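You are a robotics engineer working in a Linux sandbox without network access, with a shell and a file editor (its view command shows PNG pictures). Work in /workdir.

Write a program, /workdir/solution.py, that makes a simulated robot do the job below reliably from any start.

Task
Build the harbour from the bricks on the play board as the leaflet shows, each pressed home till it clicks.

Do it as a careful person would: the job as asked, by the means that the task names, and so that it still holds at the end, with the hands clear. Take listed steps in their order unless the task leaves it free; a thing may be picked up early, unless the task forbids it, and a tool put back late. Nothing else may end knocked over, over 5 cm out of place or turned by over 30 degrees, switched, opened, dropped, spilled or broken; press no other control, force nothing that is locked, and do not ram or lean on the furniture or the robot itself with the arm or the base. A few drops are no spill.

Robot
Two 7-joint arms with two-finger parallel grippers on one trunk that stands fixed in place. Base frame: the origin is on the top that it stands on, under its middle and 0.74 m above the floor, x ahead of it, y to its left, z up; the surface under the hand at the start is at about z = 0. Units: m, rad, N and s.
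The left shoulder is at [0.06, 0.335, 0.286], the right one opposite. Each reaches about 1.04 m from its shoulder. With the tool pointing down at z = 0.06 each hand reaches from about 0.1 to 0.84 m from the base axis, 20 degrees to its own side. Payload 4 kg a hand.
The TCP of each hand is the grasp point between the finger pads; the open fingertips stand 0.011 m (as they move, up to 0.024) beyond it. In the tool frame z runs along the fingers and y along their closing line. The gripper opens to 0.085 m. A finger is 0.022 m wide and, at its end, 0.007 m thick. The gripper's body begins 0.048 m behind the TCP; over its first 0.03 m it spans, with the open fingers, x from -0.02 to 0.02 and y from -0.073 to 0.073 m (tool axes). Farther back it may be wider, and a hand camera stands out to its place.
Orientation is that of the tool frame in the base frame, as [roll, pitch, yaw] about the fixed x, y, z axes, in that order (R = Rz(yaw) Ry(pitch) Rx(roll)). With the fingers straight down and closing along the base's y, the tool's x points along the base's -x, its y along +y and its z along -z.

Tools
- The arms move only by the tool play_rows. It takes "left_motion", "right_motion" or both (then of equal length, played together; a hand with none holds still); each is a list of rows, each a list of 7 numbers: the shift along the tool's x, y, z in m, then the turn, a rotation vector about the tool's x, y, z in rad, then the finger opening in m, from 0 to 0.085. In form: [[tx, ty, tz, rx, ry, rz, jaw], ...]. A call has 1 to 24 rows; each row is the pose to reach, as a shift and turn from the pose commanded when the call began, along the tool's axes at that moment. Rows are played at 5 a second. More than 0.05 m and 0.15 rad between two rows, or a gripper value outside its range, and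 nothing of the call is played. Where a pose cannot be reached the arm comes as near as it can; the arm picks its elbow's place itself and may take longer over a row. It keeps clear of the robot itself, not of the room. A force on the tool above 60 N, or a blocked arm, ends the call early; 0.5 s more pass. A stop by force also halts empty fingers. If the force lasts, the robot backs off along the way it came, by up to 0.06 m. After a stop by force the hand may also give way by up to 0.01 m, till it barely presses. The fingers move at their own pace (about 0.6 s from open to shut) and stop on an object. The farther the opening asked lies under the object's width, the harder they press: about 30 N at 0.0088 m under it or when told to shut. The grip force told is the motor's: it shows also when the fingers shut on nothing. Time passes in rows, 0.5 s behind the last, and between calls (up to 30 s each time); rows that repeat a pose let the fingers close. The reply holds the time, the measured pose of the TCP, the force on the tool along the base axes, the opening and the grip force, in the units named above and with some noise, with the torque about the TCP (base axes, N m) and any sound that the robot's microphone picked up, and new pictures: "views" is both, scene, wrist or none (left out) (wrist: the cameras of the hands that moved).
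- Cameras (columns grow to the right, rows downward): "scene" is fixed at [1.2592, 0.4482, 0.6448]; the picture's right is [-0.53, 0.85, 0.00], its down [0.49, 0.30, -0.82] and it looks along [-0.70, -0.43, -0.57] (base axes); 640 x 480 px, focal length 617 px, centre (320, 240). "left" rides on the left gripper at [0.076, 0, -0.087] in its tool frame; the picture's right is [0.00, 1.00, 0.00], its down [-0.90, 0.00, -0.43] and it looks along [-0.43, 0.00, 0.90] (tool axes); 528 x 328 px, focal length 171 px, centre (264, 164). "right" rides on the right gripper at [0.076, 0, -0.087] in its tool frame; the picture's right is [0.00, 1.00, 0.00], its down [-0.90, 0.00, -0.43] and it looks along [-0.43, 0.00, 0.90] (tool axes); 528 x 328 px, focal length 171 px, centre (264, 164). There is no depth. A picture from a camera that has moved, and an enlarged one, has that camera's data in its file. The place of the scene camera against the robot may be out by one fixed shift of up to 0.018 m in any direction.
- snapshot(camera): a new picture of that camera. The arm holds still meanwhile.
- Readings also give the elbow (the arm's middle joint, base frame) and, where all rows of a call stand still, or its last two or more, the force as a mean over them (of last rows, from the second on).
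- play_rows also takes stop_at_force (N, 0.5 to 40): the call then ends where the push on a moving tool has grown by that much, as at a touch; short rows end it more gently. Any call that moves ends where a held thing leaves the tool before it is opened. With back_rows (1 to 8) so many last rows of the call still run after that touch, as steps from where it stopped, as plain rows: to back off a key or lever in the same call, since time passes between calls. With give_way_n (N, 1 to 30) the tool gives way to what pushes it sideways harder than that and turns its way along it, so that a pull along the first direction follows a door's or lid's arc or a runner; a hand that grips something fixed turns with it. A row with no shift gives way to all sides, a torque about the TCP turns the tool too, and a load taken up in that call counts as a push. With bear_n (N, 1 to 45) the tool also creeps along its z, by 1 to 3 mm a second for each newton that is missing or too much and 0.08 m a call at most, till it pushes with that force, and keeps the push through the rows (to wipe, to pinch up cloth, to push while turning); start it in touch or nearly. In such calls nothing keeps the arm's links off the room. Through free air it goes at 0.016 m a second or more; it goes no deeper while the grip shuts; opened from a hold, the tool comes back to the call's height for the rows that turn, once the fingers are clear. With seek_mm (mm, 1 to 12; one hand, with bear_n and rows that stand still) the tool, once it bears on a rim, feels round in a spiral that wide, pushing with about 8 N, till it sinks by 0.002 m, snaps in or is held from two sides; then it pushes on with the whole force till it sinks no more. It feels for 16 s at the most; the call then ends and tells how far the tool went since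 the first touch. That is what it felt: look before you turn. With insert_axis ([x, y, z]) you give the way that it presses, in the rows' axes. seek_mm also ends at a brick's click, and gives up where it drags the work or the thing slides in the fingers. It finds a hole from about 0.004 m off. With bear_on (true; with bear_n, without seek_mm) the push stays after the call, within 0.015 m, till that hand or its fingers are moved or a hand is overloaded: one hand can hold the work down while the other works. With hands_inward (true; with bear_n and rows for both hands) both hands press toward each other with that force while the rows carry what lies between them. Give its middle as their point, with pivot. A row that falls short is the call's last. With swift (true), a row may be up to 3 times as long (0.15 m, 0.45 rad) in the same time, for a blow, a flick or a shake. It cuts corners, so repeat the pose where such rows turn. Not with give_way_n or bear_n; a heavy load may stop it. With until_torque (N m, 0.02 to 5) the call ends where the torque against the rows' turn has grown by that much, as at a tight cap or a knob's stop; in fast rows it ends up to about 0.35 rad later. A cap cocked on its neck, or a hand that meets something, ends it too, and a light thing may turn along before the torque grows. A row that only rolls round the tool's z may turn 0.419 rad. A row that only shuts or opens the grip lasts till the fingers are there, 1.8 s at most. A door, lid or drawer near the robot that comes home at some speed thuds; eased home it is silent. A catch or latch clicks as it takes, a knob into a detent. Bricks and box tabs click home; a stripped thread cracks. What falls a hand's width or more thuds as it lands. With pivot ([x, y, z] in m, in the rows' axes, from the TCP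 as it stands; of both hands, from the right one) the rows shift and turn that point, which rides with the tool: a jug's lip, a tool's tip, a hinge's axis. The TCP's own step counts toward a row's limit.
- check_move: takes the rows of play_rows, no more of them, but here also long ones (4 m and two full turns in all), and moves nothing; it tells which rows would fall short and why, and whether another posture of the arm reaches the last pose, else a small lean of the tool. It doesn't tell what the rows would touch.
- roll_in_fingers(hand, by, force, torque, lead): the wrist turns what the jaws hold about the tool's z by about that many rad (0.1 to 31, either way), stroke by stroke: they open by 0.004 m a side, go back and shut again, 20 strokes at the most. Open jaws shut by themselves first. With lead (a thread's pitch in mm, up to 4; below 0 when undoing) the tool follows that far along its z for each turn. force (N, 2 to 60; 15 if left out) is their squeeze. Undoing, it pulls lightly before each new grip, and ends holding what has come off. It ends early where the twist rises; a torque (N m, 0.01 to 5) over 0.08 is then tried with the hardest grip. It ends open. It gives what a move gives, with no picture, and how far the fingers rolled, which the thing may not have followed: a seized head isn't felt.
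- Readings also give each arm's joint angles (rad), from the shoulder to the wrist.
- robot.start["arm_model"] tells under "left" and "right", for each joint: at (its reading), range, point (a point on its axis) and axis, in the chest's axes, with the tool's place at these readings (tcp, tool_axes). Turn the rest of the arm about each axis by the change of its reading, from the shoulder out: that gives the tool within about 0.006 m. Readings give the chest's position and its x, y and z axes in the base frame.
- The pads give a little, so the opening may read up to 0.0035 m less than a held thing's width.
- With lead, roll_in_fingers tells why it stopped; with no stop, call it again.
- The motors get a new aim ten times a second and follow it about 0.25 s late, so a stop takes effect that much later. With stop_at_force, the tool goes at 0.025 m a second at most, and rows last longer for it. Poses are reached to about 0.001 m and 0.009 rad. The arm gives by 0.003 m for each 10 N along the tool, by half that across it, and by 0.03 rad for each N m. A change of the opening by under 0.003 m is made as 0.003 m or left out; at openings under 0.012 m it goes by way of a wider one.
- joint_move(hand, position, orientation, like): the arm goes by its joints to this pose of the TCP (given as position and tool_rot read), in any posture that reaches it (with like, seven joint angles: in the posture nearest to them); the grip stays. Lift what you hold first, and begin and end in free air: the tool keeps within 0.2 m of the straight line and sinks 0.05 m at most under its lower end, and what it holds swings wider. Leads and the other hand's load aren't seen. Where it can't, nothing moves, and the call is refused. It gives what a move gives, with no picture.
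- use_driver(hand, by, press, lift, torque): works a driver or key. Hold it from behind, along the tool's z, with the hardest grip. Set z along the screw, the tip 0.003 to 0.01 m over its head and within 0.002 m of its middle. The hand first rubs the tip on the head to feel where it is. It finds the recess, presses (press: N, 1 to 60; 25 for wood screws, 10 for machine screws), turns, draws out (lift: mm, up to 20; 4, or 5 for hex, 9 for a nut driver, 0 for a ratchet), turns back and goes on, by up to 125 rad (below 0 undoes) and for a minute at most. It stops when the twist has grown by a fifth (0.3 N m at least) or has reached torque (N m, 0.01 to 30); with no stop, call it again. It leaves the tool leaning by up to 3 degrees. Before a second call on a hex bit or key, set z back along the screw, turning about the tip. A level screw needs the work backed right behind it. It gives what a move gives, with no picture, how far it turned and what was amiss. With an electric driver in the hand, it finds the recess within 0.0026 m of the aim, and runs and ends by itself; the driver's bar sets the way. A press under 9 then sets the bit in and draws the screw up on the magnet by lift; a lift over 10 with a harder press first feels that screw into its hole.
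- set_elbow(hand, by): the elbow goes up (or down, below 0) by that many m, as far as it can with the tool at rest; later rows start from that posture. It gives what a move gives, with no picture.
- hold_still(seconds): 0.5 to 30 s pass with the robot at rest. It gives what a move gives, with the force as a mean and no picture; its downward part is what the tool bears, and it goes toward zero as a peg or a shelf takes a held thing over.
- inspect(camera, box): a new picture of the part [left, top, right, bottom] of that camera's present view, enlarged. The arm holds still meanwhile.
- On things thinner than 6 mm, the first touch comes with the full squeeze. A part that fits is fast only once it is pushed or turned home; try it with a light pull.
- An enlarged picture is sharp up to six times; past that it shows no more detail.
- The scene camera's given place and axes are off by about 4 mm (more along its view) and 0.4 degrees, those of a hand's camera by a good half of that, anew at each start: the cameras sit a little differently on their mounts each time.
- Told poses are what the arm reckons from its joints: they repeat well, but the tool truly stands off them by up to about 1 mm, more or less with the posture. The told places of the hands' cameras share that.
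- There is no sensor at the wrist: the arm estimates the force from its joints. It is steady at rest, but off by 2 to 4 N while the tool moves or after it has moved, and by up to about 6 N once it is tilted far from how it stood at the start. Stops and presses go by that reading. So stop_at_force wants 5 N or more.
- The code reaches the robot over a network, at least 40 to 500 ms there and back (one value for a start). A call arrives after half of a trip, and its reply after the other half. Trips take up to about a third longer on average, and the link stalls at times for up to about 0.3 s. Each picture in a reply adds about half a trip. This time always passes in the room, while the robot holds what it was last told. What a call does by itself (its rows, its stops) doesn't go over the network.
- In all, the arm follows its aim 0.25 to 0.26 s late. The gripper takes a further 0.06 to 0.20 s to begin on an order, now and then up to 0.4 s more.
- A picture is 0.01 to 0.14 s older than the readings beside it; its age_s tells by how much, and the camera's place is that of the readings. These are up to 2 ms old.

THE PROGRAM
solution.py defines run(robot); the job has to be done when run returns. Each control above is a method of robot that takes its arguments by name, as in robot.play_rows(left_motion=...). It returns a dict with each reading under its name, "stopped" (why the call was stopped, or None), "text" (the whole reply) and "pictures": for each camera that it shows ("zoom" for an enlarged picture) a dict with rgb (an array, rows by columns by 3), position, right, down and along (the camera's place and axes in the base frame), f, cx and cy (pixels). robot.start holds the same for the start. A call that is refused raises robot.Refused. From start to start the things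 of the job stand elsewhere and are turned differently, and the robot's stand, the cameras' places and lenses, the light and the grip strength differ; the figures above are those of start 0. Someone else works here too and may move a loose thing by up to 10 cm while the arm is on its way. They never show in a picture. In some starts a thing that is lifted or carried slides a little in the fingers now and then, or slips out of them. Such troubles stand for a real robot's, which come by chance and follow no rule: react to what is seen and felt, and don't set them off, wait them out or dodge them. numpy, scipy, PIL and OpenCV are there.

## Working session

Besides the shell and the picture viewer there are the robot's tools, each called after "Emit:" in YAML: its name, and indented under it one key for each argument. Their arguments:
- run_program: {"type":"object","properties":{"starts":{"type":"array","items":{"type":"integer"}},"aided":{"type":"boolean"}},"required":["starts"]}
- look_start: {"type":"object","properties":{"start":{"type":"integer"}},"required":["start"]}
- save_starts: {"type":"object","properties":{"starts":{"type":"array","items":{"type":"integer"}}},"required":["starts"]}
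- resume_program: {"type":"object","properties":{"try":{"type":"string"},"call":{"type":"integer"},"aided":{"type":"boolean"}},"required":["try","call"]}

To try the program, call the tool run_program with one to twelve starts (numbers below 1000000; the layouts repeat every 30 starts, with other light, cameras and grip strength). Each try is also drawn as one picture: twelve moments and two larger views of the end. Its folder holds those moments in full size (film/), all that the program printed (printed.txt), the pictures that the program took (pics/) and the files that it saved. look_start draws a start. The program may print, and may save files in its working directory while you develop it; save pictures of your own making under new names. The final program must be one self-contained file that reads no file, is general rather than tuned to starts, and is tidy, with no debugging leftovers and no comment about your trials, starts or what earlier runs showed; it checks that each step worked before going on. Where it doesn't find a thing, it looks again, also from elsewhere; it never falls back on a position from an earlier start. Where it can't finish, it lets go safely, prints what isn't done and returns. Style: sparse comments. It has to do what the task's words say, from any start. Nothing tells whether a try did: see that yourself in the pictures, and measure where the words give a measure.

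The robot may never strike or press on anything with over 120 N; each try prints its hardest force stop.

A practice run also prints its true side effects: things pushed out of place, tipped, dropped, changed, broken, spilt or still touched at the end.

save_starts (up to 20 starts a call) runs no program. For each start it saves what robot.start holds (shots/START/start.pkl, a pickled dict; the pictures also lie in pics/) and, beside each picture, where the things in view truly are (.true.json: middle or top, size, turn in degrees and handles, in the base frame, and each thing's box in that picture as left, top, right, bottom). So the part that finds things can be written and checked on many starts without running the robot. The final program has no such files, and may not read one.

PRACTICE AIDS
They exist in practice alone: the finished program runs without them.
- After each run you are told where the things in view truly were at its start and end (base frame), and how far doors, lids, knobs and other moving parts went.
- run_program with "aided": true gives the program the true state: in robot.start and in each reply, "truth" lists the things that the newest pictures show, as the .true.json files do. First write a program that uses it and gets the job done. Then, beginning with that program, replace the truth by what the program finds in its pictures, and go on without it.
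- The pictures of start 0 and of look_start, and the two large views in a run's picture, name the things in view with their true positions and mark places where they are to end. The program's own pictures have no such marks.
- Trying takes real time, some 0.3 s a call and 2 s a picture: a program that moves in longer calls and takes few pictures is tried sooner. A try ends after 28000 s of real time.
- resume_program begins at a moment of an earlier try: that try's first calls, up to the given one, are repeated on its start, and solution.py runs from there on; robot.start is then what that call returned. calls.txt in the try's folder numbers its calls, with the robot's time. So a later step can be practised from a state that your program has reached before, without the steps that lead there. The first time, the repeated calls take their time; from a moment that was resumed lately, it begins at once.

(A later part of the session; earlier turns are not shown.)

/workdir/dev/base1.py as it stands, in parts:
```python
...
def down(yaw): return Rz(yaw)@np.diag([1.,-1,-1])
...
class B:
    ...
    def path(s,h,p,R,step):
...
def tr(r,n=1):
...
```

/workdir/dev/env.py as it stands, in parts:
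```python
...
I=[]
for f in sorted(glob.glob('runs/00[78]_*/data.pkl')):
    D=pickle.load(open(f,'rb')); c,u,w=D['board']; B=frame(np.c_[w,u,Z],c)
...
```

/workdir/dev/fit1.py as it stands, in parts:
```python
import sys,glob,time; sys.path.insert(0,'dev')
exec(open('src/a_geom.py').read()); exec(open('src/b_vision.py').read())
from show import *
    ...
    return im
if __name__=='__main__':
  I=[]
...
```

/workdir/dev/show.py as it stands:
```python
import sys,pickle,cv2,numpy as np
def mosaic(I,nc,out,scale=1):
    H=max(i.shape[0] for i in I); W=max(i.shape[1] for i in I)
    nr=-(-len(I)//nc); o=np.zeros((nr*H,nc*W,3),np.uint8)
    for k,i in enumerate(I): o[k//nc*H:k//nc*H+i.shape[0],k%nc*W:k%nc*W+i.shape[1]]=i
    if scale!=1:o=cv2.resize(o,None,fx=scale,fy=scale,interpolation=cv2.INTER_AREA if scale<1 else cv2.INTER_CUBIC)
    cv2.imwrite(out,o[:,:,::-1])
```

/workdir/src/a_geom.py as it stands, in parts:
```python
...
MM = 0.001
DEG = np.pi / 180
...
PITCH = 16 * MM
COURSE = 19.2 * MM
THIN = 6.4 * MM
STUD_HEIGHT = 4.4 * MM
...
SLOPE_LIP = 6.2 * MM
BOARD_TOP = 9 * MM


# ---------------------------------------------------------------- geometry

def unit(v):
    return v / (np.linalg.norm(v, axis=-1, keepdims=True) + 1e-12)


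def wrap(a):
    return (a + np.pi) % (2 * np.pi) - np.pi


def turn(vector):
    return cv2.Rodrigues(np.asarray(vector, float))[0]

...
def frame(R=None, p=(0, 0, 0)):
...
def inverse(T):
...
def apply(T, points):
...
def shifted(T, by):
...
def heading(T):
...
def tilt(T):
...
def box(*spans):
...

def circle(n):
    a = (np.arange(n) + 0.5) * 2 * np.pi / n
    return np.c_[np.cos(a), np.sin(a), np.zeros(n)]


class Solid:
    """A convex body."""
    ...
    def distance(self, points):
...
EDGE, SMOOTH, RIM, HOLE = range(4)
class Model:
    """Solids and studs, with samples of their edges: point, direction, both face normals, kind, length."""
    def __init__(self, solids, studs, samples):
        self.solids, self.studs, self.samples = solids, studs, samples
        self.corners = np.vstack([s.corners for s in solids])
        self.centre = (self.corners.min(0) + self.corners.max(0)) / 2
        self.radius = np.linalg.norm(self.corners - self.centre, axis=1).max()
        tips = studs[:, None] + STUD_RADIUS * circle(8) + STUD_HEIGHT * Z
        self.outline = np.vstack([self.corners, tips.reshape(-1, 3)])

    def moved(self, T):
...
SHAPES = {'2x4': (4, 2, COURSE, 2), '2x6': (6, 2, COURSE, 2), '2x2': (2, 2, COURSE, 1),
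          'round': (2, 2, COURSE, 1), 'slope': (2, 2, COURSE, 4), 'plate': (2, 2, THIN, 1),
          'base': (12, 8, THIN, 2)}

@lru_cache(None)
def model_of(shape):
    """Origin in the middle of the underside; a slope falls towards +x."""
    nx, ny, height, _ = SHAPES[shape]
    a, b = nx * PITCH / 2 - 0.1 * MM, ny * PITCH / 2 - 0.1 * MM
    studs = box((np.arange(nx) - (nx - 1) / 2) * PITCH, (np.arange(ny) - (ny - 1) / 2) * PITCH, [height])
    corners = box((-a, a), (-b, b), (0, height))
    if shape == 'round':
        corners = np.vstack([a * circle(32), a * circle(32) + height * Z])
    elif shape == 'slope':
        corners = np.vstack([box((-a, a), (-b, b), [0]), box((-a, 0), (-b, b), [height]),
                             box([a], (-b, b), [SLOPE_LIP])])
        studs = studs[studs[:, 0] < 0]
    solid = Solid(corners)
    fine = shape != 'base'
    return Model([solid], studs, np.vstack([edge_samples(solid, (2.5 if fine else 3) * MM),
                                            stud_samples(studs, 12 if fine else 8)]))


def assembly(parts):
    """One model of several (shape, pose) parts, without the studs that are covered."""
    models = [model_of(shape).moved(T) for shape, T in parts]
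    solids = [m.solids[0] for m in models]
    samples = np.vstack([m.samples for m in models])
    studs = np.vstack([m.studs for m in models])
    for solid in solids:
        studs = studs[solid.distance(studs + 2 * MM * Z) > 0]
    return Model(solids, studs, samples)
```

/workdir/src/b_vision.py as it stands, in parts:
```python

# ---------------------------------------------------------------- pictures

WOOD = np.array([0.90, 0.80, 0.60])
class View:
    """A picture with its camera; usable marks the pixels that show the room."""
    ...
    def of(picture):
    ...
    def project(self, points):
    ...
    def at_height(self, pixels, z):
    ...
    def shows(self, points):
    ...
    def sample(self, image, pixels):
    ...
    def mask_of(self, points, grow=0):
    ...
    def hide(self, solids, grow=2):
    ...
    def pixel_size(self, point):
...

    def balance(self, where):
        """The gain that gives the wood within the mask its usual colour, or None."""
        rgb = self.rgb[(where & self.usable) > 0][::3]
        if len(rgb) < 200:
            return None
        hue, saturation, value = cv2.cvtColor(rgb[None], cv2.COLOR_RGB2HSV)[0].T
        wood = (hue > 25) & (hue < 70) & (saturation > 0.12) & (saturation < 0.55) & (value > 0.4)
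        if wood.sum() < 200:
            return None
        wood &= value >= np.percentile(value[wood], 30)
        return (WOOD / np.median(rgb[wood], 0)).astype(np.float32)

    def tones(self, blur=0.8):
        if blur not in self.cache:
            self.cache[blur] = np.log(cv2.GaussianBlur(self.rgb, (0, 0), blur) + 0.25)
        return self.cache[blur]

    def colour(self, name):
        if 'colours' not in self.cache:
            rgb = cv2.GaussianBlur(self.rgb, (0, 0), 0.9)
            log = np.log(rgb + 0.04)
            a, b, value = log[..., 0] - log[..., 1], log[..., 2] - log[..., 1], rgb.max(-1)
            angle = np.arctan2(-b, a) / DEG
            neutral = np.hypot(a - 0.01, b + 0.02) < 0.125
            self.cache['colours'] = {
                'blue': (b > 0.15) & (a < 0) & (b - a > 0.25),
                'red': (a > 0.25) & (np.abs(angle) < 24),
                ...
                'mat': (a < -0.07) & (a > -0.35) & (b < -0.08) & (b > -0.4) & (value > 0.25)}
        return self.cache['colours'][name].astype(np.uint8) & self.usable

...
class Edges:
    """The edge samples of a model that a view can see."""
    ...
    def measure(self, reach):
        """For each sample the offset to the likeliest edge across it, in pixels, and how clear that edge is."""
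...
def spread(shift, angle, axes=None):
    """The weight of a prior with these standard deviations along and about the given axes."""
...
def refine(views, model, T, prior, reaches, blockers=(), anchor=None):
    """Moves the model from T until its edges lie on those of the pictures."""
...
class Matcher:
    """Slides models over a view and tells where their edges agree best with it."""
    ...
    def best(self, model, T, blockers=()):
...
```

View /workdir/v/l.png

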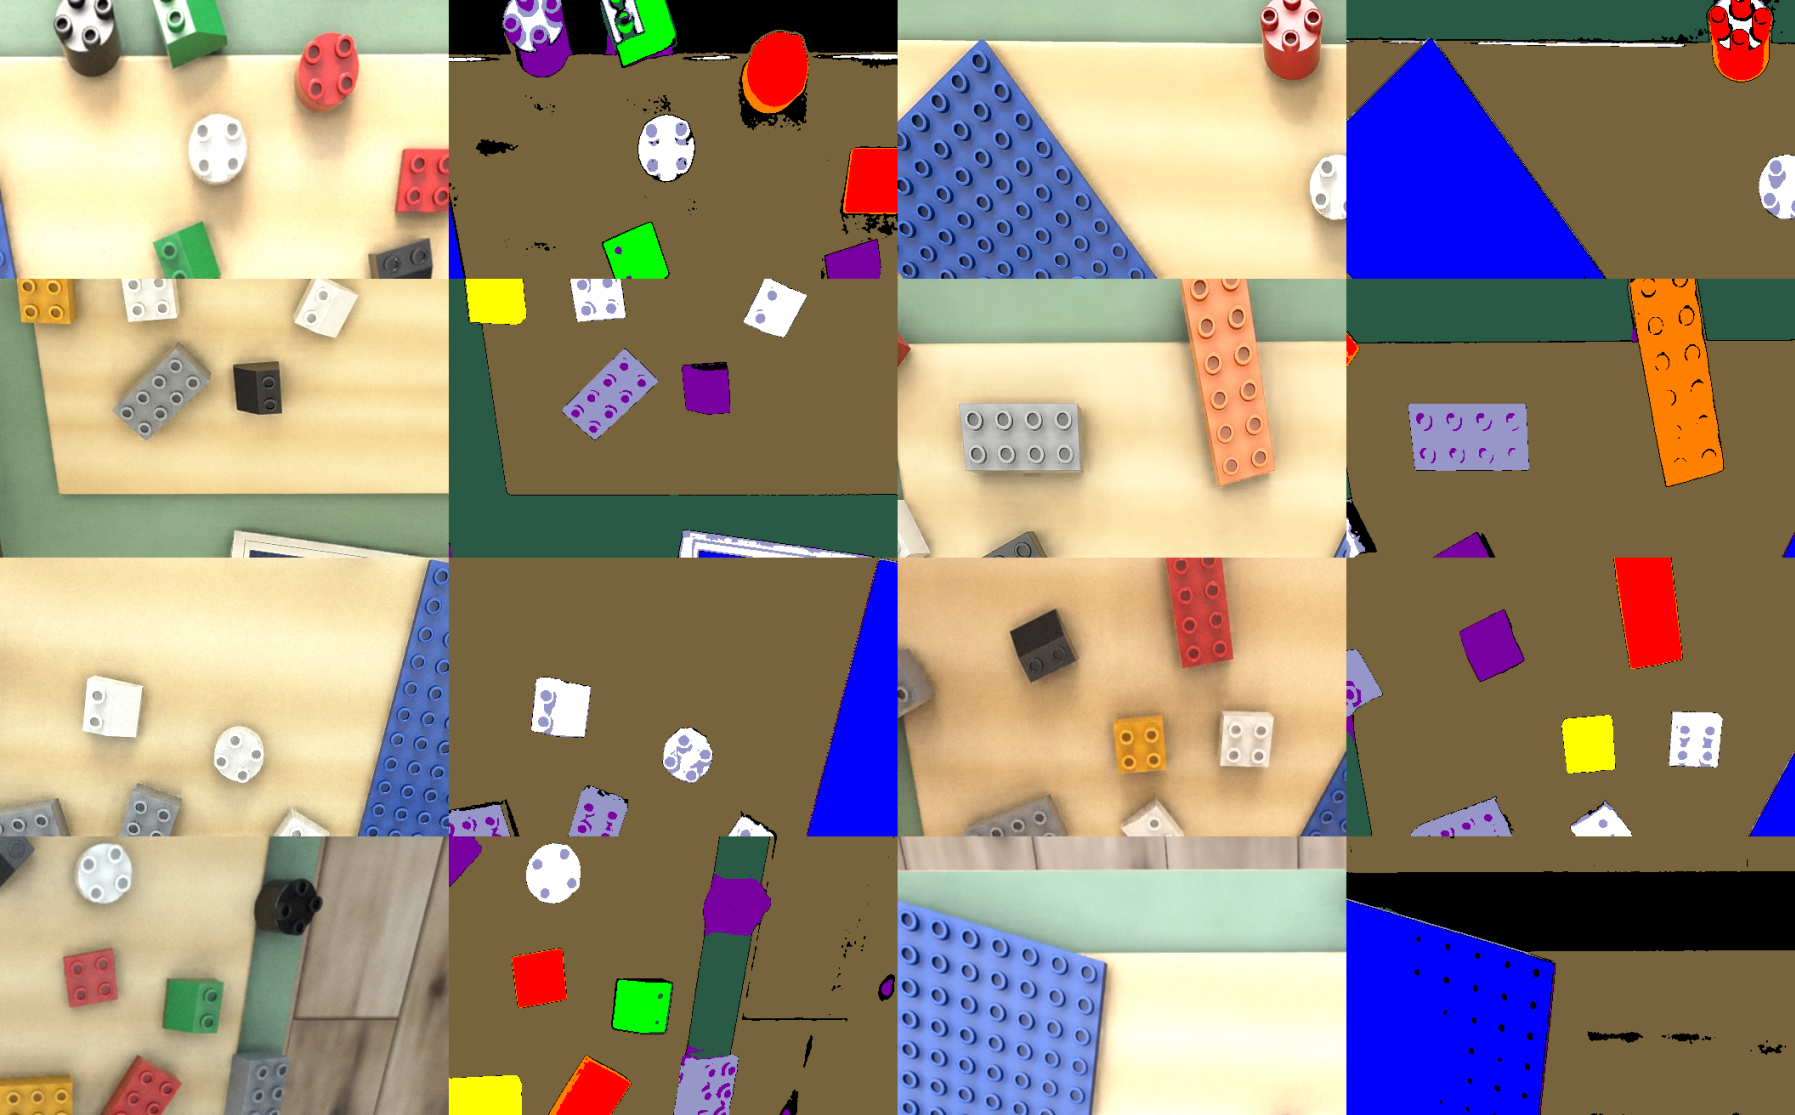

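```bash
cd /workdir && df -h . | tail -1 && python3 - <<'E'
s=open('src/a_geom.py').read()
s=s.replace('''BOARD_TOP = 9 * MM

''','''BOARD_TOP = 9 * MM

# The leaflet's steps: colour, shape, first column, first row, course, half turns.
DESIGN = (
    ('grey', '2x4', 0, 0, 0, 0), ('grey', '2x4', 4, 0, 0, 0), ('grey', '2x4', 8, 0, 0, 0),
    ('red', '2x4', 0, 0, 1, 0), ('yellow', '2x4', 4, 0, 1, 0), ('white', 'round', 10, 0, 1, 0),
    ('red', '2x4', 0, 0, 2, 0), ('red', 'round', 10, 0, 2, 0),
    ('green', 'slope', 4, 0, 2, 1), ('green', 'slope', 6, 0, 2, 0),
    ('black', 'slope', 0, 0, 3, 1), ('black', 'slope', 2, 0, 3, 0), ('white', 'round', 10, 0, 3, 0),
    ('yellow', '2x2', 10, 0, 4, 0), ('red', 'plate', 10, 0, 5, 0),
    ('orange', '2x6', 1, 5, 0, 0), ('green', 'round', 10, 5, 0, 0),
    ('white', '2x2', 2, 5, 1, 0), ('white', 'slope', 4, 5, 1, 0),
    ('black', 'round', 2, 5, 2, 0))

''')
s=s.replace('''def circle(n):''','''def plane_grid(xs, ys, z):
    x, y = np.meshgrid(xs, ys)
    return np.stack([x, y, np.full_like(x, z)], -1)


def circle(n):''')
s=s.replace('''        self.outline = np.vstack([self.corners, tips.reshape(-1, 3)])
''','''        self.outline = np.vstack([self.corners, tips.reshape(-1, 3)])
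''')
s+='''

@lru_cache(None)
def hull_of(shape):
    """A simple body round a brick and its studs."""
    model = model_of(shape)
    (a, b, height), top = model.corners.max(0), model.outline[:, 2].max()
    if shape == 'round':
        ring = a / np.cos(np.pi / 8) * circle(8)
        return Solid(np.vstack([ring, ring + top * Z]))
    if shape == 'slope':
        return Solid(np.vstack([box((-a, a), (-b, b), [0]), box((-a, -3 * MM), (-b, b), [top]),
                                box([a], (-b, b), [SLOPE_LIP])]))
    return Solid(box((-a, a), (-b, b), (0, top)))


def facing_down(normal):
    """The least turn that makes a face's normal point down."""
    axis = np.cross(normal, -Z)
    return turn(np.arccos(np.clip(-normal[2], -1, 1)) * (unit(axis) if np.linalg.norm(axis) > 1e-6 else Y))


@lru_cache(None)
def lying_faces(shape):
    """The normals of the faces, other than the underside, that a brick can lie on."""
    if shape == 'slope':
        return -X, Y, -Y, unit(np.array([COURSE - SLOPE_LIP, 0, PITCH]))
    return {'round': (X, unit(X + Y), Z), '2x2': (X, Z), 'plate': (X, Z)}.get(shape, (X, Y, Z))


@dataclass(eq=False)
class Brick:
    colour: str
    shape: str
    pose: np.ndarray
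    support: float = 1.0

    def __str__(self):
        return f'{self.colour} {self.shape}'

    @property
    def model(self):
        return model_of(self.shape)

    @property
    def centre(self):
        return apply(self.pose, self.model.centre)

    @property
    def body(self):
        return self.model.solids[0].moved(self.pose)

    @property
    def hull(self):
        return hull_of(self.shape).moved(self.pose)

    def moved(self, T):
        return Brick(self.colour, self.shape, T @ self.pose, self.support)


def seats():
    """The bricks of the harbour in the order of building, in the frame of the base plate."""
    return [Brick(colour, shape, frame(turn(halves * np.pi * Z), (
        (column + SHAPES[shape][0] / 2 - 6) * PITCH, (3 - row) * PITCH, THIN + course * COURSE)))
        for colour, shape, column, row, course, halves in DESIGN]


# ---------------------------------------------------------------- the gripper

WIDE_OPEN = 85 * MM
WRIST = 310 * MM


def fingertip(opening):
    """How far the fingertips stand beyond the TCP."""
    return np.sqrt((57.1 * MM) ** 2 - (opening / 2 - 4.9 * MM) ** 2) - 32 * MM


@lru_cache(None)
def fingers(millimetres):
    half, tip = millimetres / 2, fingertip(millimetres * MM) / MM
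    parts = [box((-11, 11), (half, half + 7.5), (tip - 38, tip)),
             box((-8, 8), (half, half + 13.5), (tip - 40, tip - 6)),
             np.vstack([box((-15, 15), (half, half + 16), [tip - 37]), box((-8, 8), [half + 33], [tip - 42]),
                        box((-8, 8), [63 + 0.26 * half], [-62 - 0.4 * half])]),
             np.vstack([box((-20, 20), (half - 1, half + 14), [tip - 43]), box((-20, 20), [6], [-66]),
                        box((-8, 8), [63 + 0.26 * half], [-80 - 0.4 * half, -62 - 0.4 * half])])]
    return [Solid(corners * (MM, side * MM, MM)) for corners in parts for side in (1, -1)]


PALM = Solid(box((-20, 20), (-40, 40), (-95, -62)) * MM)
HOUSING = [Solid(corners * MM) for corners in (
    np.vstack([41 * circle(8) - 90 * Z, 41 * circle(8) - 170 * Z]),
    np.vstack([43 * circle(8) - 170 * Z, 52 * circle(8) - 350 * Z]),
    box((30, 97), (-15, 15), (-125, -78)),
    box((-57, -30), (-20, 20), (-120, -76)),
    box((30, 76), (-47, 47), (-175, -122)))]


@lru_cache(None)
def pad_marks():
    """The light flanks of the open pads, and the far edges of their rubber, in the tool frame."""
    rows = []
    for side in (1, -1):
        a, b, c, d, e, f = np.array([[10.7, 44.35, 7.9], [10.7, 49.6, 7.9], [10.7, 49.6, -26.5], [10.7, 44.35, -26.5],
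                                     [-11.3, 42.85, 3], [-11.3, 42.85, -26.5]]) * (MM, side * MM, MM)
        for p, q, normal, kind in ((a, b, Z, EDGE), (b, c, -side * Y, HOLE), (c, d, Z, HOLE),
                                   (d, a, side * Y, HOLE), (e, f, -side * Y, EDGE)):
            rows += [[*(p + t * (q - p)), *unit(q - p), *X, *normal, kind, 2.5 * MM]
                     for t in np.linspace(0.15, 0.85, 8)]
    return Model([Solid(box((-MM, MM), (-MM, MM), (-MM, MM)))], np.zeros((0, 3)), np.array(rows))
'''
open('src/a_geom.py','w').write(s)
s=open('src/b_vision.py').read()
a=s.index('    def balance(self'); b=s.index('    def tones(')
s=s[:a]+'''    def balance(self, where, gain):
        """Gives the wood within the mask its usual colour, starting from the last gain; returns the new gain."""
        rgb = self.rgb[(where & self.usable) > 0][::3]
        if len(rgb) > 200:
            hue, saturation, value = cv2.cvtColor(rgb[None], cv2.COLOR_RGB2HSV)[0].T
            wood = (hue > 25) & (hue < 70) & (saturation > 0.12) & (saturation < 0.55) & (value > 0.4)
            if wood.sum() > 200:
                rgb = rgb[wood & (value >= np.percentile(value[wood], 30))]
                found = WOOD / np.median(rgb, 0)
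                burnt = np.mean(rgb.max(1) > 0.985) > 0.4
                gain = gain * found[2] / gain[2] if burnt else found
        self.rgb = self.rgb * gain.astype(np.float32)
        return gain

'''+s[b:]
s=s.replace('''        return self.cache['colours'][name].astype(np.uint8) & self.usable''','''        return np.any([self.cache['colours'][name] for name in names], 0).astype(np.uint8) & self.usable''').replace('def colour(self, name):','def colour(self, *names):')
open('src/b_vision.py','w').write(s)
E
cat > src/c_find.py <<'E'


# ---------------------------------------------------------------- finding the board, the plate and the bricks

def disc(radius):
    return cv2.getStructuringElement(cv2.MORPH_ELLIPSE, (2 * max(1, round(radius)) + 1,) * 2)


def patches(mask):
    """The connected parts of a mask, largest first."""
    count, labels, stats, _ = cv2.connectedComponentsWithStats(mask.astype(np.uint8))
    return [labels == k for k in sorted(range(1, count), key=lambda k: -stats[k, cv2.CC_STAT_AREA])[:30]]


class Board:
    """The play board; its x runs across it, away from the robot, and its y along it to the left."""

    def __init__(self, points):
        centre, size, angle = cv2.minAreaRect(points[:, :2].astype(np.float32))
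        across = angle * DEG + (np.pi / 2 if size[0] > size[1] else 0)
        across += np.pi * (np.cos(across) * centre[0] + np.sin(across) * centre[1] < 0)
        self.pose = frame(turn(across * Z), (*centre, 0))
        self.half = np.sort(size) / 2

    def point(self, x, y, z=0.0):
        return apply(self.pose, (x, y, z))

    def inset(self, points):
        """How far points lie inside the board's edge."""
        return (self.half - np.abs(apply(inverse(self.pose), points)[..., :2])).min(-1)

    def ground(self, points):
        return np.where(self.inset(points) > -3 * MM, BOARD_TOP, 0)

    def mask(self, view, margin):
        pixels = plane_grid(*(np.arange(0.0, n, 4) for n in view.size), 0)[..., :2]
        inside = self.inset(view.at_height(pixels, BOARD_TOP)) > -margin
        return cv2.resize(inside.astype(np.uint8), tuple(view.size), interpolation=cv2.INTER_NEAREST)


def board_in_scene(view):
    """The patch of wood that the blue plate lies on, or None."""
    grid = plane_grid(np.arange(-0.3, 1.14, 3 * MM), np.arange(-1.0, 1.1, 3 * MM), BOARD_TOP)
    rgb = view.sample(view.rgb, view.project(grid)) * view.shows(grid)[..., None]
    log = np.log(cv2.GaussianBlur(rgb, (0, 0), 1) + 0.016)
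    tones = np.stack([log[..., 0] - log[..., 1], log[..., 2] - log[..., 1], log[..., 1]], -1)
    blue = (tones[..., 1] > 0.3) & (tones[..., 1] - tones[..., 0] > 0.45)
    for patch in patches(cv2.morphologyEx(blue.astype(np.uint8), cv2.MORPH_CLOSE, disc(1)))[:3]:
        plate = cv2.dilate(patch.astype(np.uint8), disc(2))
        ring = (cv2.dilate(plate, disc(9)) > cv2.dilate(plate, disc(2))) & (tones[..., 0] > 0)
        if not ring.any():
            continue
        off = tones - np.median(tones[ring], 0)
        wood = (np.abs(off[..., 0]) < 0.09) & (np.abs(off[..., 1]) < 0.17) & (off[..., 2] > -0.35)
        for part in patches(cv2.morphologyEx(wood.astype(np.uint8) | plate, cv2.MORPH_OPEN, disc(4))):
            if (part & patch).any():
                board = Board(grid[part])
                if 0.1 < board.half[0] < 0.25 and 0.3 < board.half[1] < 0.5:
                    return board
    return None


def board_in_views(views, rough):
    """The board's outline from balanced pictures taken above it."""
    grid = apply(rough.pose, plane_grid(*(np.arange(-h - 0.04, h + 0.04, 2 * MM) for h in rough.half), BOARD_TOP))
    nearest, wood = np.full(grid.shape[:2], np.inf), np.zeros(grid.shape[:2], np.uint8)
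    for view in views:
        far = np.where(view.shows(grid), np.linalg.norm(grid - view.eye, axis=-1), np.inf)
        seen = view.sample(view.colour('wood').astype(np.float32), view.project(grid)) > 0.5
        wood, nearest = np.where(far < nearest, seen, wood), np.minimum(far, nearest)
    parts = patches(cv2.morphologyEx(wood, cv2.MORPH_OPEN, disc(6)))
    parts = [grid[part] for part in parts if np.mean(rough.inset(grid[part]) > 0.02) > 0.5]
    if not parts:
        return rough
    board = Board(np.vstack(parts))
    return board if np.abs(board.half - rough.half).max() < 0.04 else rough


def level(T, height):
    return frame(turn(heading(T) * Z), (T[0, 3], T[1, 3], height))


def plate_by_colour(view, near, last=None):
    """Where the plate's rectangle covers most blue and least ground; the last pose, unless another is clearly better."""
    step, reach = 2 * MM, 130
    ticks = np.arange(-reach, reach + 1) * step
    grid = plane_grid(near[0] + ticks, near[1] + ticks, BOARD_TOP + THIN)
    votes = view.colour('blue').astype(np.float32) - view.colour('wood', 'mat')
    votes = view.sample(votes, view.project(grid)) * view.shows(grid).astype(np.float32)
    window = plane_grid(ticks[70:-70], ticks[70:-70], 0)

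    def covered(yaw):
        inside = (np.abs(window @ turn(yaw * Z))[..., :2] < (6 * PITCH, 4 * PITCH)).all(-1)
        return cv2.filter2D(votes, -1, inside.astype(np.float32), borderType=cv2.BORDER_CONSTANT) * step ** 2

    first = 0 if last is None else heading(last)
    area, pose = 0, None
    for yaw in first + np.arange(-90, 90, 3) * DEG:
        score = covered(yaw)
        if score.max() > area:
            area, pose = score.max(), frame(turn(yaw * Z), grid.reshape(-1, 3)[score.argmax()] - THIN * Z)
    if area < 0.003:
        return None
    if last is not None:
        u, v = np.rint((last[:2, 3] - near[:2]) / step).astype(int).clip(-reach, reach) + reach
        if covered(first)[v, u] > area - 0.0005:
            return last
    return pose


def fit_plate(view, model, T, slack, blockers=()):
    """Fits the plate, with what is built on it, from a pose that is right to about slack."""
    T = level(T, BOARD_TOP)
    pixels = slack / view.pixel_size(T[:3, 3])
    reaches = [max(1.5, pixels * 0.75 ** k) for k in range(9)]
    return refine([view], model, T, spread([0.01, 0.01, 0.001], [0.003, 0.003, 0.1]), reaches, blockers)


HUES = {'red': ('red', 'orange'), 'grey': ('grey', 'white', 'black'), 'white': ('white', 'grey')}
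FAMILIES = (('red', 'orange'), ('yellow',), ('green',), ('black', 'grey', 'white'))
KINDS = sorted({step[:2] for step in DESIGN})


def colour_of(view, shape, T, blockers=()):
    """The colour of a brick at this pose, and how much of its outline that colour's family fills."""
    inside = cv2.erode(view.mask_of(apply(T, model_of(shape).corners)), disc(1)) & view.usable
    for solid in blockers:
        inside &= 1 - view.mask_of(solid.corners, 2)
    if inside.sum() < 30:
        return None, 0

    def share(*names):
        return view.colour(*names)[inside > 0].mean()

    # Glare whitens a brick, so a hue or darkness outweighs white and grey.
    weights = {'white': 1, 'grey': 1, 'black': 2.5}
    colour = max((c for c, s in KINDS if s == shape), key=lambda c: share(*HUES.get(c, [c])) * weights.get(c, 4))
    if colour == 'orange' and share('orange') < share('red'):
        return None, 0
    own = share(*next(family for family in FAMILIES if colour in family))
    return colour, min(own + share('white') * (colour not in weights), 4 * own)


@lru_cache(None)
def attitudes(shape, stage):
    """Turns to try for a brick: flat on its underside, tilted over an edge, or lying on another face."""
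    yaws = [turn(a * DEG * Z) for a in range(0, 90 * SHAPES[shape][3], 15)]
    if stage == 0:
        return yaws
    if stage == 1:
        return [turn(20 * DEG * way) @ R for way in circle(6) for R in yaws]
    return [turn(a * DEG * Z) @ facing_down(face) for face in lying_faces(shape) for a in range(0, 360, 15)]


def settle(view, shape, T, board, blockers=()):
    """The exact pose of a loose brick from a near one; flat on the board if it is close to that."""
    model = model_of(shape)
    centre = apply(T, model.centre)
    pixel = max(0.3 * MM, 0.8 * view.pixel_size(centre))
    crop = view.crop(centre, model.radius + 10 * MM, pixel)
    reaches = [max(1.5, 1.6 * MM / pixel * 0.8 ** k) for k in range(9)]
    fit = refine([crop], model, T, spread([0.01, 0.01, 0.003], 0.2), reaches, blockers)
    flat = level(fit.pose, BOARD_TOP)
    if tilt(fit.pose) < 6 * DEG and abs(fit.pose[2, 3] - BOARD_TOP) < 5 * MM and board.inset(flat[:3, 3]) > -3 * MM:
        ray = fit.pose[:3, 3] - view.eye
        flat[:3, 3] = view.eye + ray * (BOARD_TOP - view.eye[2]) / ray[2]
        other = refine([crop], model, flat, spread([0.01, 0.01, 0.0003], [0.002, 0.002, 0.2]), reaches[3:], blockers)
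        if other.support > fit.support - 0.05:
            other.pose = level(other.pose, BOARD_TOP)
            return other
    return fit


def recognise(view, pixel, family, board, blockers=()):
    """The brick of this colour family whose middle shows near the pixel, or None."""
    shapes = sorted({shape for colour, shape in KINDS if colour in family})
    point = view.at_height(pixel, 20 * MM)
    crop = view.crop(point, 68 * MM, 0.8 * MM)
    mask = crop.colour(*family)
    matcher = Matcher(crop, mask, 10)
    found = []
    for stage in range(3):
        for shape in shapes:
            model, tries = model_of(shape), []
            for R in attitudes(shape, stage):
                height = BOARD_TOP - 3 * MM * (stage == 1) - ((model.corners - model.centre) @ R[2]).min() * (stage != 1)
                centre = view.at_height(pixel, height + model.centre[2] * (stage == 1))
                tries.append(matcher.best(model, frame(R, centre - R @ model.centre), blockers))
            tries.sort(key=lambda t: -t[0])
            prior = spread([0.01, 0.01, 0.004], 0.25 if stage else [0.08, 0.08, 0.25])
            for _, T in tries[:3 if stage else 2]:
                fit = refine([crop], model, T, prior, (4, 3, 3, 2, 2, 1.5), blockers)
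                colour, filled = colour_of(crop, shape, fit.pose, blockers)
                if filled > 0.5 and fit.share > 0.6:
                    outline = crop.mask_of(apply(fit.pose, model.outline), 2)
                    spilt = mask[cv2.dilate(outline, disc(3)) > outline].mean()
                    found.append((fit.evidence * (1 - spilt) * filled, fit, shape, spilt))
        if found:
            _, fit, shape, spilt = max(found, key=lambda f: f[0])
            on_board = board.inset(fit.pose[:3, 3]) > 12 * MM and tilt(fit.pose) < 5 * DEG
            if fit.support > 0.62 and spilt < 0.1 and (stage or on_board):
                break
    if not found:
        return None
    fit = settle(view, shape, fit.pose, board, blockers)
    colour, filled = colour_of(crop, shape, fit.pose, blockers)
    return Brick(colour, shape, fit.pose, fit.support) if fit.support > 0.45 and filled > 0.5 else None


def new_bricks(view, board, known):
    """The bricks that a picture shows whole, other than the known ones."""
    found = []
    free = board.mask(view, 55 * MM)
    for brick in known:
        size = view.pixel_size(brick.centre)
        if size > 0:
            free &= 1 - view.mask_of(apply(brick.pose, brick.model.outline), 2 * MM / size)
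    size = view.pixel_size(view.at_height(view.size / 2, BOARD_TOP))
    border = 1 - cv2.erode(view.usable, disc(2), borderValue=0)

    def blobs(mask):
        mask = cv2.morphologyEx(mask & free, cv2.MORPH_CLOSE, disc(1.2 * MM / size))
        parts = patches(cv2.morphologyEx(mask, cv2.MORPH_OPEN, disc(2.5 * MM / size)))
        return [part for part in parts if 1.8e-4 < part.sum() * size ** 2 < 90e-4]

    for family in FAMILIES:
        queue = blobs(view.colour(*family))
        while queue:
            blob = queue.pop(0)
            pixels = np.argwhere(blob)[:, ::-1].astype(np.float32)
            cut = border[blob].any()
            seeds = [] if cut else [pixels.mean(0)]
            if len(pixels) * size ** 2 > 14e-4:
                seeds += list(cv2.kmeans(pixels, 2, None, (cv2.TERM_CRITERIA_MAX_ITER, 10, 0), 2, 0)[2])
            for seed in seeds:
                if cut and border[cv2.circle(np.zeros_like(border), seed.astype(int), int(20 * MM / size), 1, -1) > 0].any():
                    continue
                point = view.at_height(seed, 20 * MM)
                blockers = [b.body for b in known + found if np.linalg.norm(b.centre - point) < 0.09]
                brick = recognise(view, seed, family, board, blockers)
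                if brick is None or any(b.hull.distance(brick.centre) < 0 for b in known + found):
                    continue
                outline = view.mask_of(apply(brick.pose, brick.model.outline), 2 * MM / size)
                if not (border & outline).any():
                    found.append(brick)
                    free &= 1 - outline
                    queue += blobs(blob.astype(np.uint8))
                    break
    return found
E
cat > dev/lib.py <<'E'
import sys,glob,time,pickle,os; sys.path.insert(0,'/workdir/dev')
for _f in sorted(glob.glob('/workdir/src/*.py')): exec(compile(open(_f).read(),_f,'exec'))
from show import mosaic
np.set_printoptions(precision=4,suppress=True,linewidth=160)
def shape_of(n):
    for k,s in (('base','base'),('round','round'),('slope','slope'),('building plate','plate'),('four','2x4'),('six','2x6'),('two-by-two','2x2')):
        if k in n:return s
def draw(view,model,T,im=None,k=2,bl=()):
    if im is None: im=cv2.resize((view.rgb*255).clip(0,255).astype(np.uint8),None,fx=k,fy=k,interpolation=cv2.INTER_CUBIC)
    e=Edges(view,model,T,bl)
    if len(e.samples)<3: return im
    o,c=e.measure(2)
    for p,oo,cc in zip(e.pixels,o,c):
        cv2.circle(im,tuple(np.rint(((p+.5)*k-.5)*8).astype(int)),8,(0,255,255) if cc>.4 and abs(oo)<1.2 else (255,0,255),-1,cv2.LINE_AA,3)
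    return im
E
cat > dev/t_find.py <<'E'
from lib import *
from collections import Counter
def calib(v,T):
    m=pad_marks(); M=Matcher(v,np.zeros_like(v.usable),28)
    T0=max((M.best(m,shifted(T,v.pose[:3,2]*d)) for d in np.arange(-9,9.1,.6)*MM),key=lambda h:h[0])[1]
    b=refine([v],m,T0,spread(.01,0.003),(3,2,2,1.5,1.5,1.5),anchor=T)
    return inverse(b.pose)@T,b.support
def one(f):
    D=pickle.load(open(f,'rb')); t0=time.time(); out=[]
    rough=board_in_scene(View.of(D['start']['pictures']['scene']))
    C={};G={};V=[]
    for p in D['pics']:
        T=frame(p['pose'][1],p['pose'][0]); v=View.of(p['pic']); h=p['hand']
        if p['tag']=='pads': C[h],s=calib(v,T); G[h]=np.ones(3); out.append('%.2f'%s); continue
        v=View(v.rgb,T@C[h]@inverse(T)@v.pose,v.f,v.centre)
        v.hide([s.moved(T) for s in fingers(round(p['open']/MM))+[PALM]])
        G[h]=v.balance(rough.mask(v,0),G[h]); V.append((p['tag'],v))
    W=[v for t,v in V if t=='wide']
    board=board_in_views(W,rough)
    P=plate_by_colour(W[0],board.pose[:3,3]); fit=fit_plate(W[0],model_of('base'),P,4*MM); tr=D['truth'][0]
    out.append(f"board {board.half} {(board.pose[:2,3]-rough.pose[:2,3]).round(3)} plate {((fit.pose[:2,3]-tr['centre'][:2])*1000).round(1)} {wrap(2*(heading(fit.pose)-tr['yaw']*DEG))/2/DEG:.1f} {fit.support:.2f}")
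    B=[];I=[]
    for t,v in V:
        if t=='tile':
            N=new_bricks(v,board,B); B+=N
            for b in N:
                cr=v.crop(b.centre,b.model.radius+.012,.5*MM); im=cv2.resize(draw(cr,b.model,b.pose),(180,180)); cv2.putText(im,f'{b} {b.support:.2f}',(2,12),0,.45,(0,0,255),1); I.append(im)
    have=Counter((b.colour,b.shape) for b in B); want=Counter(d[:2] for d in DESIGN)
    E=[]
    for t in D['truth'][1:]:
        b=min(B,key=lambda b:np.linalg.norm(b.centre-t['centre'])); d=(b.centre+STUD_HEIGHT/2*b.pose[:3,2]-t['centre'])*1000
        dy=wrap((heading(b.pose)-t['yaw']*DEG)*4/SHAPES[b.shape][3])*SHAPES[b.shape][3]/4/DEG
        if np.linalg.norm(d)>4.5 or abs(dy)>5 or abs(tilt(b.pose)/DEG-t['tilt'])>5: out.append(f"\n   OFF {t['name']} {b} {d.round(1)} yaw {dy:.0f} tilt {tilt(b.pose)/DEG:.0f}/{t['tilt']} s {b.support:.2f}")
        else: E.append(d)
    mosaic(I,10,'v/f_'+f.split('start')[1].split('/')[0]+'.png')
    return f"{f[5:16]} {time.time()-t0:.0f}s missing {dict(want-have)} extra {dict(have-want)} minsup {min(b.support for b in B):.2f} err {np.mean(E,0).round(1)} {np.std(E,0).round(1)} "+' '.join(out)
if __name__=='__main__':
    from multiprocessing import Pool
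    cv2.setNumThreads(1)
    F=sorted(glob.glob('runs/00[78]_*/data.pkl'))
    if len(sys.argv)>1: F=[f for f in F if f.split('start')[1].split('/')[0] in sys.argv[1:]]
    with Pool(2) as p:
        for r in p.imap(one,F): print(r,flush=True)
E
OMP_NUM_THREADS=1 python3 dev/t_find.py
```

```text
/dev/vda        252G  2.0G   80G   3% /
007_start0/ 7s missing {('red', '2x4'): 1} extra {('red', 'plate'): 2} minsup 0.63 err [ 0.5 -0.3 -1.8] [0.7 0.8 1.7] 0.92 0.91 board [0.1669 0.3872] [-0.014 -0.006] plate [0.9 0.2] -0.4 0.29 
   OFF grey two-by-four brick grey 2x4 [-0.4 -2.3 -4.5] yaw 0 tilt 3/0 s 0.78 
   OFF grey two-by-four brick grey 2x4 [ 0.2  2.1 -5.1] yaw 1 tilt 12/12 s 0.77 
   OFF red two-by-four brick red plate [16.5  2.5 -3.1] yaw 0 tilt 1/0 s 0.72 
   OFF red two-by-four brick red 2x4 [-1.2 -1.6 -4.3] yaw 0 tilt 0/0 s 0.81 
   OFF black two-by-two sloped brick black slope [-0.4 -0.3 -5. ] yaw -0 tilt 0/0 s 0.85
007_start27 10s missing {('grey', '2x4'): 1, ('orange', '2x6'): 1} extra {('red', '2x4'): 1, ('white', '2x2'): 2} minsup 0.48 err [ 0.2 -1.  -1. ] [0.8 1.3 1.5] 0.90 0.91 board [0.1657 0.3854] [-0.035 -0.012] plate [ 1.6 -2.4] 0.0 0.51 
   OFF grey two-by-four brick white 2x2 [-13.2  -6.4  -2. ] yaw -0 tilt 4/0 s 0.80 
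   OFF yellow two-by-four brick yellow 2x4 [-3.4  0.1 -5.1] yaw -0 tilt 2/0 s 0.81 
   OFF red two-by-four brick red 2x4 [-3.6 -3.1 -8. ] yaw -0 tilt 1/0 s 0.80 
   OFF green two-by-two sloped brick green slope [ 0.7 -0.1 -5.5] yaw 0 tilt 20/21 s 0.85 
   OFF green two-by-two sloped brick green slope [-2.   0.6  6.8] yaw 115 tilt 88/90 s 0.48 
   OFF black two-by-two sloped brick black slope [-1.7  0.5 -4.3] yaw 1 tilt 1/0 s 0.83
007_start5/ 31s missing {('grey', '2x4'): 1, ('green', 'slope'): 1, ('black', 'round'): 1} extra {('white', '2x2'): 2} minsup 0.55 err [-0.5  0.2 -1.2] [0.4 0.5 1.6] 0.83 0.90 board [0.165 0.386] [-0.01  -0.004] plate [-0.2 -0.2] -0.1 0.34 
   OFF grey two-by-four brick white 2x2 [ -8.  -13.3  -0.2] yaw -0 tilt 0/0 s 0.65 
   OFF red two-by-four brick red 2x4 [-2.1  1.5 -4.3] yaw 0 tilt 9/10 s 0.77 
   OFF yellow two-by-four brick yellow 2x4 [-2.  -0.7 -4.9] yaw 0 tilt 0/0 s 0.75 
   OFF red two-by-four brick red 2x4 [-0.8 -2.7 -6.1] yaw -0 tilt 1/0 s 0.77 
   OFF green two-by-two sloped brick white round [-33.7 -53.9   3.8] yaw -16 tilt 0/23 s 0.70 
   OFF green two-by-two sloped brick green slope [-0.8 -0.1 -4.9] yaw 0 tilt 1/0 s 0.87 
   OFF black two-by-two sloped brick black slope [ 0.4 -0.5 -5. ] yaw 0 tilt 1/0 s 0.78 
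   OFF yellow two-by-two brick yellow 2x2 [-3.2 -1.  -7. ] yaw 0 tilt 1/0 s 0.70
008_start1/ 9s missing {('grey', '2x4'): 1, ('orange', '2x6'): 1} extra {('white', 'round'): 1, ('red', '2x4'): 1, ('white', '2x2'): 2} minsup 0.47 err [-0.4 -1.1 -0.7] [0.6 1.  1.3] 0.90 0.87 board [0.166  0.3876] [-0.01  -0.029] plate [-2.2 -1. ] -0.7 0.43 
   OFF grey two-by-four brick white 2x2 [14.9  1.9 -0.2] yaw -0 tilt 0/0 s 0.82 
   OFF red two-by-four brick red 2x4 [-2.6 -2.9 -4.5] yaw -1 tilt 1/0 s 0.86 
   OFF green two-by-two sloped brick green slope [-3.3 -3.8 -4.5] yaw -0 tilt 2/0 s 0.80 
   OFF black two-by-two sloped brick black slope [-3.   0.4 -5.3] yaw 0 tilt 1/0 s 0.89
008_start11 10s missing {('grey', '2x4'): 1, ('yellow', '2x4'): 1, ('green', 'slope'): 1, ('orange', '2x6'): 1} extra {('white', '2x2'): 2, ('yellow', '2x2'): 2, ('green', 'round'): 1} minsup 0.52 err [ 0.2 -0.5 -0.8] [0.4 0.5 1.4] 0.94 0.92 board [0.1666 0.3865] [0.003 0.011] plate [-0.1 -1.3] -0.6 0.37 
   OFF grey two-by-four brick white 2x2 [  3.2 -13.7  -1.1] yaw 1 tilt 12/0 s 0.72 
   OFF red two-by-four brick red round [-14.8  -6.1   0.5] yaw 0 tilt 13/14 s 0.55 
   OFF yellow two-by-four brick yellow 2x2 [-1.  15.2 -0.2] yaw -0 tilt 0/0 s 0.72 
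   OFF red two-by-four brick red 2x4 [-2.1 -0.4 -4. ] yaw -0 tilt 0/0 s 0.88 
   OFF red round brick white round [-71.1 -26.7   3.8] yaw 31 tilt 0/27 s 0.86 
   OFF green two-by-two sloped brick green round [-8.9 -8.9  3.7] yaw 2 tilt 87/0 s 0.52 
   OFF green two-by-two sloped brick green slope [-0.6 -2.9 -4.1] yaw 1 tilt 18/19 s 0.82 
   OFF yellow two-by-two brick yellow 2x2 [-0.6  2.1 -5.1] yaw -4 tilt 25/22 s 0.62 
   OFF red two-by-two building plate red plate [-2.2 -3.3 -4.3] yaw -0 tilt 2/0 s 0.85
008_start12 9s missing {('yellow', '2x4'): 1, ('green', 'slope'): 1} extra {('yellow', '2x2'): 2} minsup 0.46 err [ 1.2  0.3 -0.6] [1.3 0.5 0.9] 0.94 0.93 board [0.1654 0.3857] [-0.004  0.013] plate [ 2.2 -1.3] -0.5 0.48 
   OFF grey two-by-four brick grey 2x4 [-1.5 -1.6 -4.4] yaw -0 tilt 18/20 s 0.67 
   OFF grey two-by-four brick grey 2x4 [ 3.8  0.  -2.5] yaw -0 tilt 4/0 s 0.80 
   OFF red two-by-four brick red 2x4 [ 1.6  2.6 -5.9] yaw 0 tilt 12/13 s 0.85 
   OFF yellow two-by-four brick yellow 2x2 [ -0.5 -15.   -4. ] yaw -1 tilt 2/0 s 0.87 
   OFF red two-by-four brick red 2x4 [-1.5 -0.5 -5.2] yaw -0 tilt 0/0 s 0.79 
   OFF green two-by-two sloped brick black slope [-80.  -64.1  -1.5] yaw -93 tilt 2/0 s 0.72 
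   OFF green two-by-two sloped brick green slope [-1.2 -0.4 -5.1] yaw -0 tilt 1/0 s 0.72
008_start16 9s missing {('orange', '2x6'): 1} extra {} minsup 0.75 err [-1.1  1.6 -0.7] [0.3 0.7 1.2] 0.82 0.92 board [0.1667 0.386 ] [-0.001  0.004] plate [-1.6  1.4] -0.6 0.37 
   OFF yellow two-by-four brick yellow 2x4 [-2.6  0.4 -4.9] yaw -0 tilt 1/0 s 0.82 
   OFF red two-by-four brick red 2x4 [-1.5 -1.4 -5.8] yaw 0 tilt 2/0 s 0.76 
   OFF green two-by-two sloped brick green slope [-1.3 -0.3 -5.3] yaw -0 tilt 0/0 s 0.89 
   OFF black two-by-two sloped brick black slope [-2.5  1.  -4.4] yaw 0 tilt 3/0 s 0.82 
   OFF yellow two-by-two brick yellow 2x2 [-2.1  0.8 -4.8] yaw -0 tilt 0/0 s 0.83
008_start2/ 9s missing {('yellow', '2x2'): 1, ('orange', '2x6'): 1} extra {('red', '2x4'): 1, ('red', 'plate'): 1} minsup 0.63 err [-0.   1.4 -1. ] [1.3 0.7 1.4] 0.92 0.93 board [0.1656 0.3865] [-0.006  0.015] plate [-2.9  2. ] -0.7 0.37 
   OFF red two-by-four brick red 2x4 [-2.1  5.  -4. ] yaw -0 tilt 11/11 s 0.85 
   OFF yellow two-by-four brick yellow 2x4 [ 0.1  2.3 -4. ] yaw -0 tilt 1/0 s 0.78 
   OFF red two-by-four brick red 2x4 [-1.9 -0.1 -6.7] yaw -1 tilt 0/0 s 0.78 
   OFF black two-by-two sloped brick black slope [-0.7  3.7 -3.7] yaw -0 tilt 1/0 s 0.92 
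   OFF yellow two-by-two brick black slope [-10.7  56.7  -3.7] yaw 132 tilt 1/0 s 0.92 
   OFF red two-by-two building plate red plate [ 0.1  1.4 -4.4] yaw -0 tilt 1/0 s 0.77
008_start20 12s missing {('grey', '2x4'): 2, ('green', 'slope'): 1, ('orange', '2x6'): 1} extra {('black', 'slope'): 1, ('white', '2x2'): 1} minsup 0.47 err [ 1.9 -0.8  0. ] [0.7 0.9 1.8] 0.85 0.91 board [0.1662 0.3865] [-0.001  0.012] plate [ 0.6 -1.8] 0.1 0.36 
   OFF grey two-by-four brick red plate [ 23.2 -66.1  -6.6] yaw -25 tilt 0/0 s 0.86 
   OFF grey two-by-four brick white 2x2 [-12.8  -5.8  -3.1] yaw -1 tilt 17/17 s 0.62 
   OFF red two-by-four brick red 2x4 [ 10.5 -12.7  -5.2] yaw -0 tilt 1/0 s 0.53 
   OFF red two-by-four brick red 2x4 [ 0.7 -3.1 -4.3] yaw -1 tilt 1/0 s 0.80 
   OFF green two-by-two sloped brick green slope [ 3.2 -3.9 -4.5] yaw -1 tilt 20/21 s 0.75 
   OFF green two-by-two sloped brick green round [-63.8 -68.   -3.6] yaw 39 tilt 0/0 s 0.81 
   OFF black two-by-two sloped brick black slope [-0.2 -2.  -5.9] yaw -0 tilt 1/0 s 0.83 
   OFF yellow two-by-two brick yellow 2x2 [ 0.3 -1.8 -5.2] yaw -0 tilt 1/0 s 0.79
008_start24 7s missing {('white', 'round'): 1, ('orange', '2x6'): 1} extra {} minsup 0.69 err [ 0.7 -0.5 -1.5] [1.2 0.9 1.6] 0.92 0.92 board [0.1658 0.3862] [-0.012 -0.025] plate [ 3.4 -1.2] -0.4 0.56 
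   OFF grey two-by-four brick grey 2x4 [ 4.1  2.  -4.7] yaw 0 tilt 6/0 s 0.81 
   OFF red two-by-four brick white 2x2 [-82.7  -6.4  -2.8] yaw -17 tilt 19/10 s 0.89 
   OFF red round brick red round [-1.8 -3.7 -4.1] yaw 0 tilt 2/0 s 0.81 
   OFF white round brick black slope [-11.2 -79.    3.8] yaw 149 tilt 0/23 s 0.83
008_start26 9s missing {('red', 'plate'): 1, ('orange', '2x6'): 1} extra {('red', '2x4'): 1} minsup 0.62 err [ 0.1 -0.6 -1.1] [0.9 0.5 1.2] 0.93 0.92 board [0.166 0.386] [-0.01   0.016] plate [ 0.3 -1.9] -0.1 0.38 
   OFF red two-by-four brick red 2x4 [-0.5  1.3 -5.2] yaw 0 tilt 1/0 s 0.76 
   OFF yellow two-by-four brick yellow 2x4 [-3.2 -0.1 -6.6] yaw 1 tilt 1/0 s 0.72 
   OFF red two-by-four brick red 2x4 [-3.7 -2.4 -7.1] yaw -0 tilt 2/0 s 0.74 
   OFF black two-by-two sloped brick black slope [ 0.2 -1.7 -4.9] yaw 0 tilt 4/0 s 0.75 
   OFF yellow two-by-two brick yellow 2x2 [ 0.5  2.4 -8.1] yaw -0 tilt 23/21 s 0.67 
   OFF red two-by-two building plate red round [-58.  101.7   7.8] yaw -32 tilt 0/21 s 0.79
008_start3/ 11s missing {('grey', '2x4'): 1, ('orange', '2x6'): 1} extra {('red', '2x4'): 1, ('white', '2x2'): 3} minsup 0.47 err [-0.3 -1.3 -1.5] [0.6 0.7 1.3] 0.95 0.91 board [0.165 0.386] [-0.02  -0.015] plate [-1.1 -1.4] 0.4 0.28 
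   OFF grey two-by-four brick white 2x2 [-15.7   3.4  -1.8] yaw -0 tilt 1/0 s 0.79 
   OFF red two-by-four brick red 2x4 [-0.5  0.1 -7.1] yaw -1 tilt 15/14 s 0.67 
   OFF yellow two-by-four brick yellow 2x4 [-1.8 -2.4 -4.4] yaw 0 tilt 2/0 s 0.72 
   OFF white round brick white round [-1.3 -1.4 -0.2] yaw -7 tilt 27/27 s 0.56 
   OFF red two-by-four brick red 2x4 [-2.2 -0.9 -4.3] yaw 1 tilt 1/0 s 0.81 
   OFF green two-by-two sloped brick green slope [ 1.5 -3.5 -4.1] yaw 1 tilt 17/17 s 0.77 
   OFF black two-by-two sloped brick black slope [-0.6 -2.4 -3.8] yaw 0 tilt 1/0 s 0.83 
   OFF black two-by-two sloped brick black slope [-1.9 -0.6 -5.9] yaw 1 tilt 1/0 s 0.70 
   OFF yellow two-by-two brick yellow 2x2 [-1.5 -2.1 -3.8] yaw 0 tilt 1/0 s 0.73
008_start4/ 9s missing {('grey', '2x4'): 1, ('yellow', '2x4'): 1, ('orange', '2x6'): 1} extra {('white', '2x2'): 2, ('red', '2x4'): 1, ('yellow', '2x2'): 2, ('red', 'plate'): 1} minsup 0.67 err [ 1.1 -0.7 -1.3] [0.9 0.7 1.6] 0.88 0.94 board [0.166 0.386] [-0.021  0.016] plate [ 1.7 -0.7] -0.3 0.31 
   OFF grey two-by-four brick white 2x2 [-13.8   1.6  -0.2] yaw 0 tilt 0/0 s 0.69 
   OFF grey two-by-four brick grey 2x4 [ 1.3  2.5 -4.8] yaw -1 tilt 13/13 s 0.74 
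   OFF red two-by-four brick red 2x4 [-0.   2.2 -6.4] yaw -0 tilt 1/0 s 0.80 
   OFF yellow two-by-four brick yellow 2x2 [ 7.3 11.8 -6.2] yaw -0 tilt 1/0 s 0.67 
   OFF red two-by-four brick red 2x4 [-2.7 -2.9 -7. ] yaw 0 tilt 1/0 s 0.78 
   OFF green two-by-two sloped brick green slope [ 1.5 -0.7 -4.4] yaw -1 tilt 1/0 s 0.83 
   OFF green two-by-two sloped brick green slope [ 0.7 -3.7 -3.3] yaw -0 tilt 19/20 s 0.76 
   OFF black two-by-two sloped brick black slope [ 0.1 -1.9 -4.2] yaw 0 tilt 0/0 s 0.81 
   OFF red two-by-two building plate red plate [ 1.6 -2.9 -4.1] yaw 0 tilt 25/25 s 0.82
008_start6/ 9s missing {('orange', '2x6'): 1} extra {('red', '2x4'): 1, ('red', 'plate'): 1} minsup 0.59 err [-1.3  1.2 -1. ] [0.5 0.7 1.5] 0.87 0.86 board [0.1663 0.3859] [-0.017  0.002] plate [-0.8  0.4] 0.5 0.44 
   OFF red two-by-four brick red 2x4 [-3.1  1.9 -3.8] yaw 1 tilt 10/10 s 0.79 
   OFF green two-by-two sloped brick green slope [-1.3  0.7 -4.3] yaw 0 tilt 1/0 s 0.82 
   OFF black two-by-two sloped brick black slope [-2.9  1.6 -3.8] yaw -0 tilt 2/0 s 0.81
008_start8/ 11s missing {('grey', '2x4'): 1, ('orange', '2x6'): 1} extra {('white', '2x2'): 1} minsup 0.58 err [ 0.4 -0.1 -0.8] [0.6 0.5 2. ] 0.93 0.93 board [0.166 0.387] [-0.021 -0.003] plate [-0.3 -0.5] 0.1 0.36 
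   OFF grey two-by-four brick white 2x2 [10.4 12.2 -0.2] yaw 0 tilt 0/0 s 0.62 
   OFF red two-by-four brick red 2x4 [-1.5  0.6 -5.9] yaw 0 tilt 1/0 s 0.76 
   OFF yellow two-by-four brick yellow 2x4 [-1.9  0.3 -4.4] yaw -0 tilt 1/0 s 0.80 
   OFF green two-by-two sloped brick green slope [-0.9 -1.7 -4.1] yaw -0 tilt 21/21 s 0.78 
   OFF black two-by-two sloped brick black slope [-1.1 -0.1 -4.9] yaw 0 tilt 0/0 s 0.86
```

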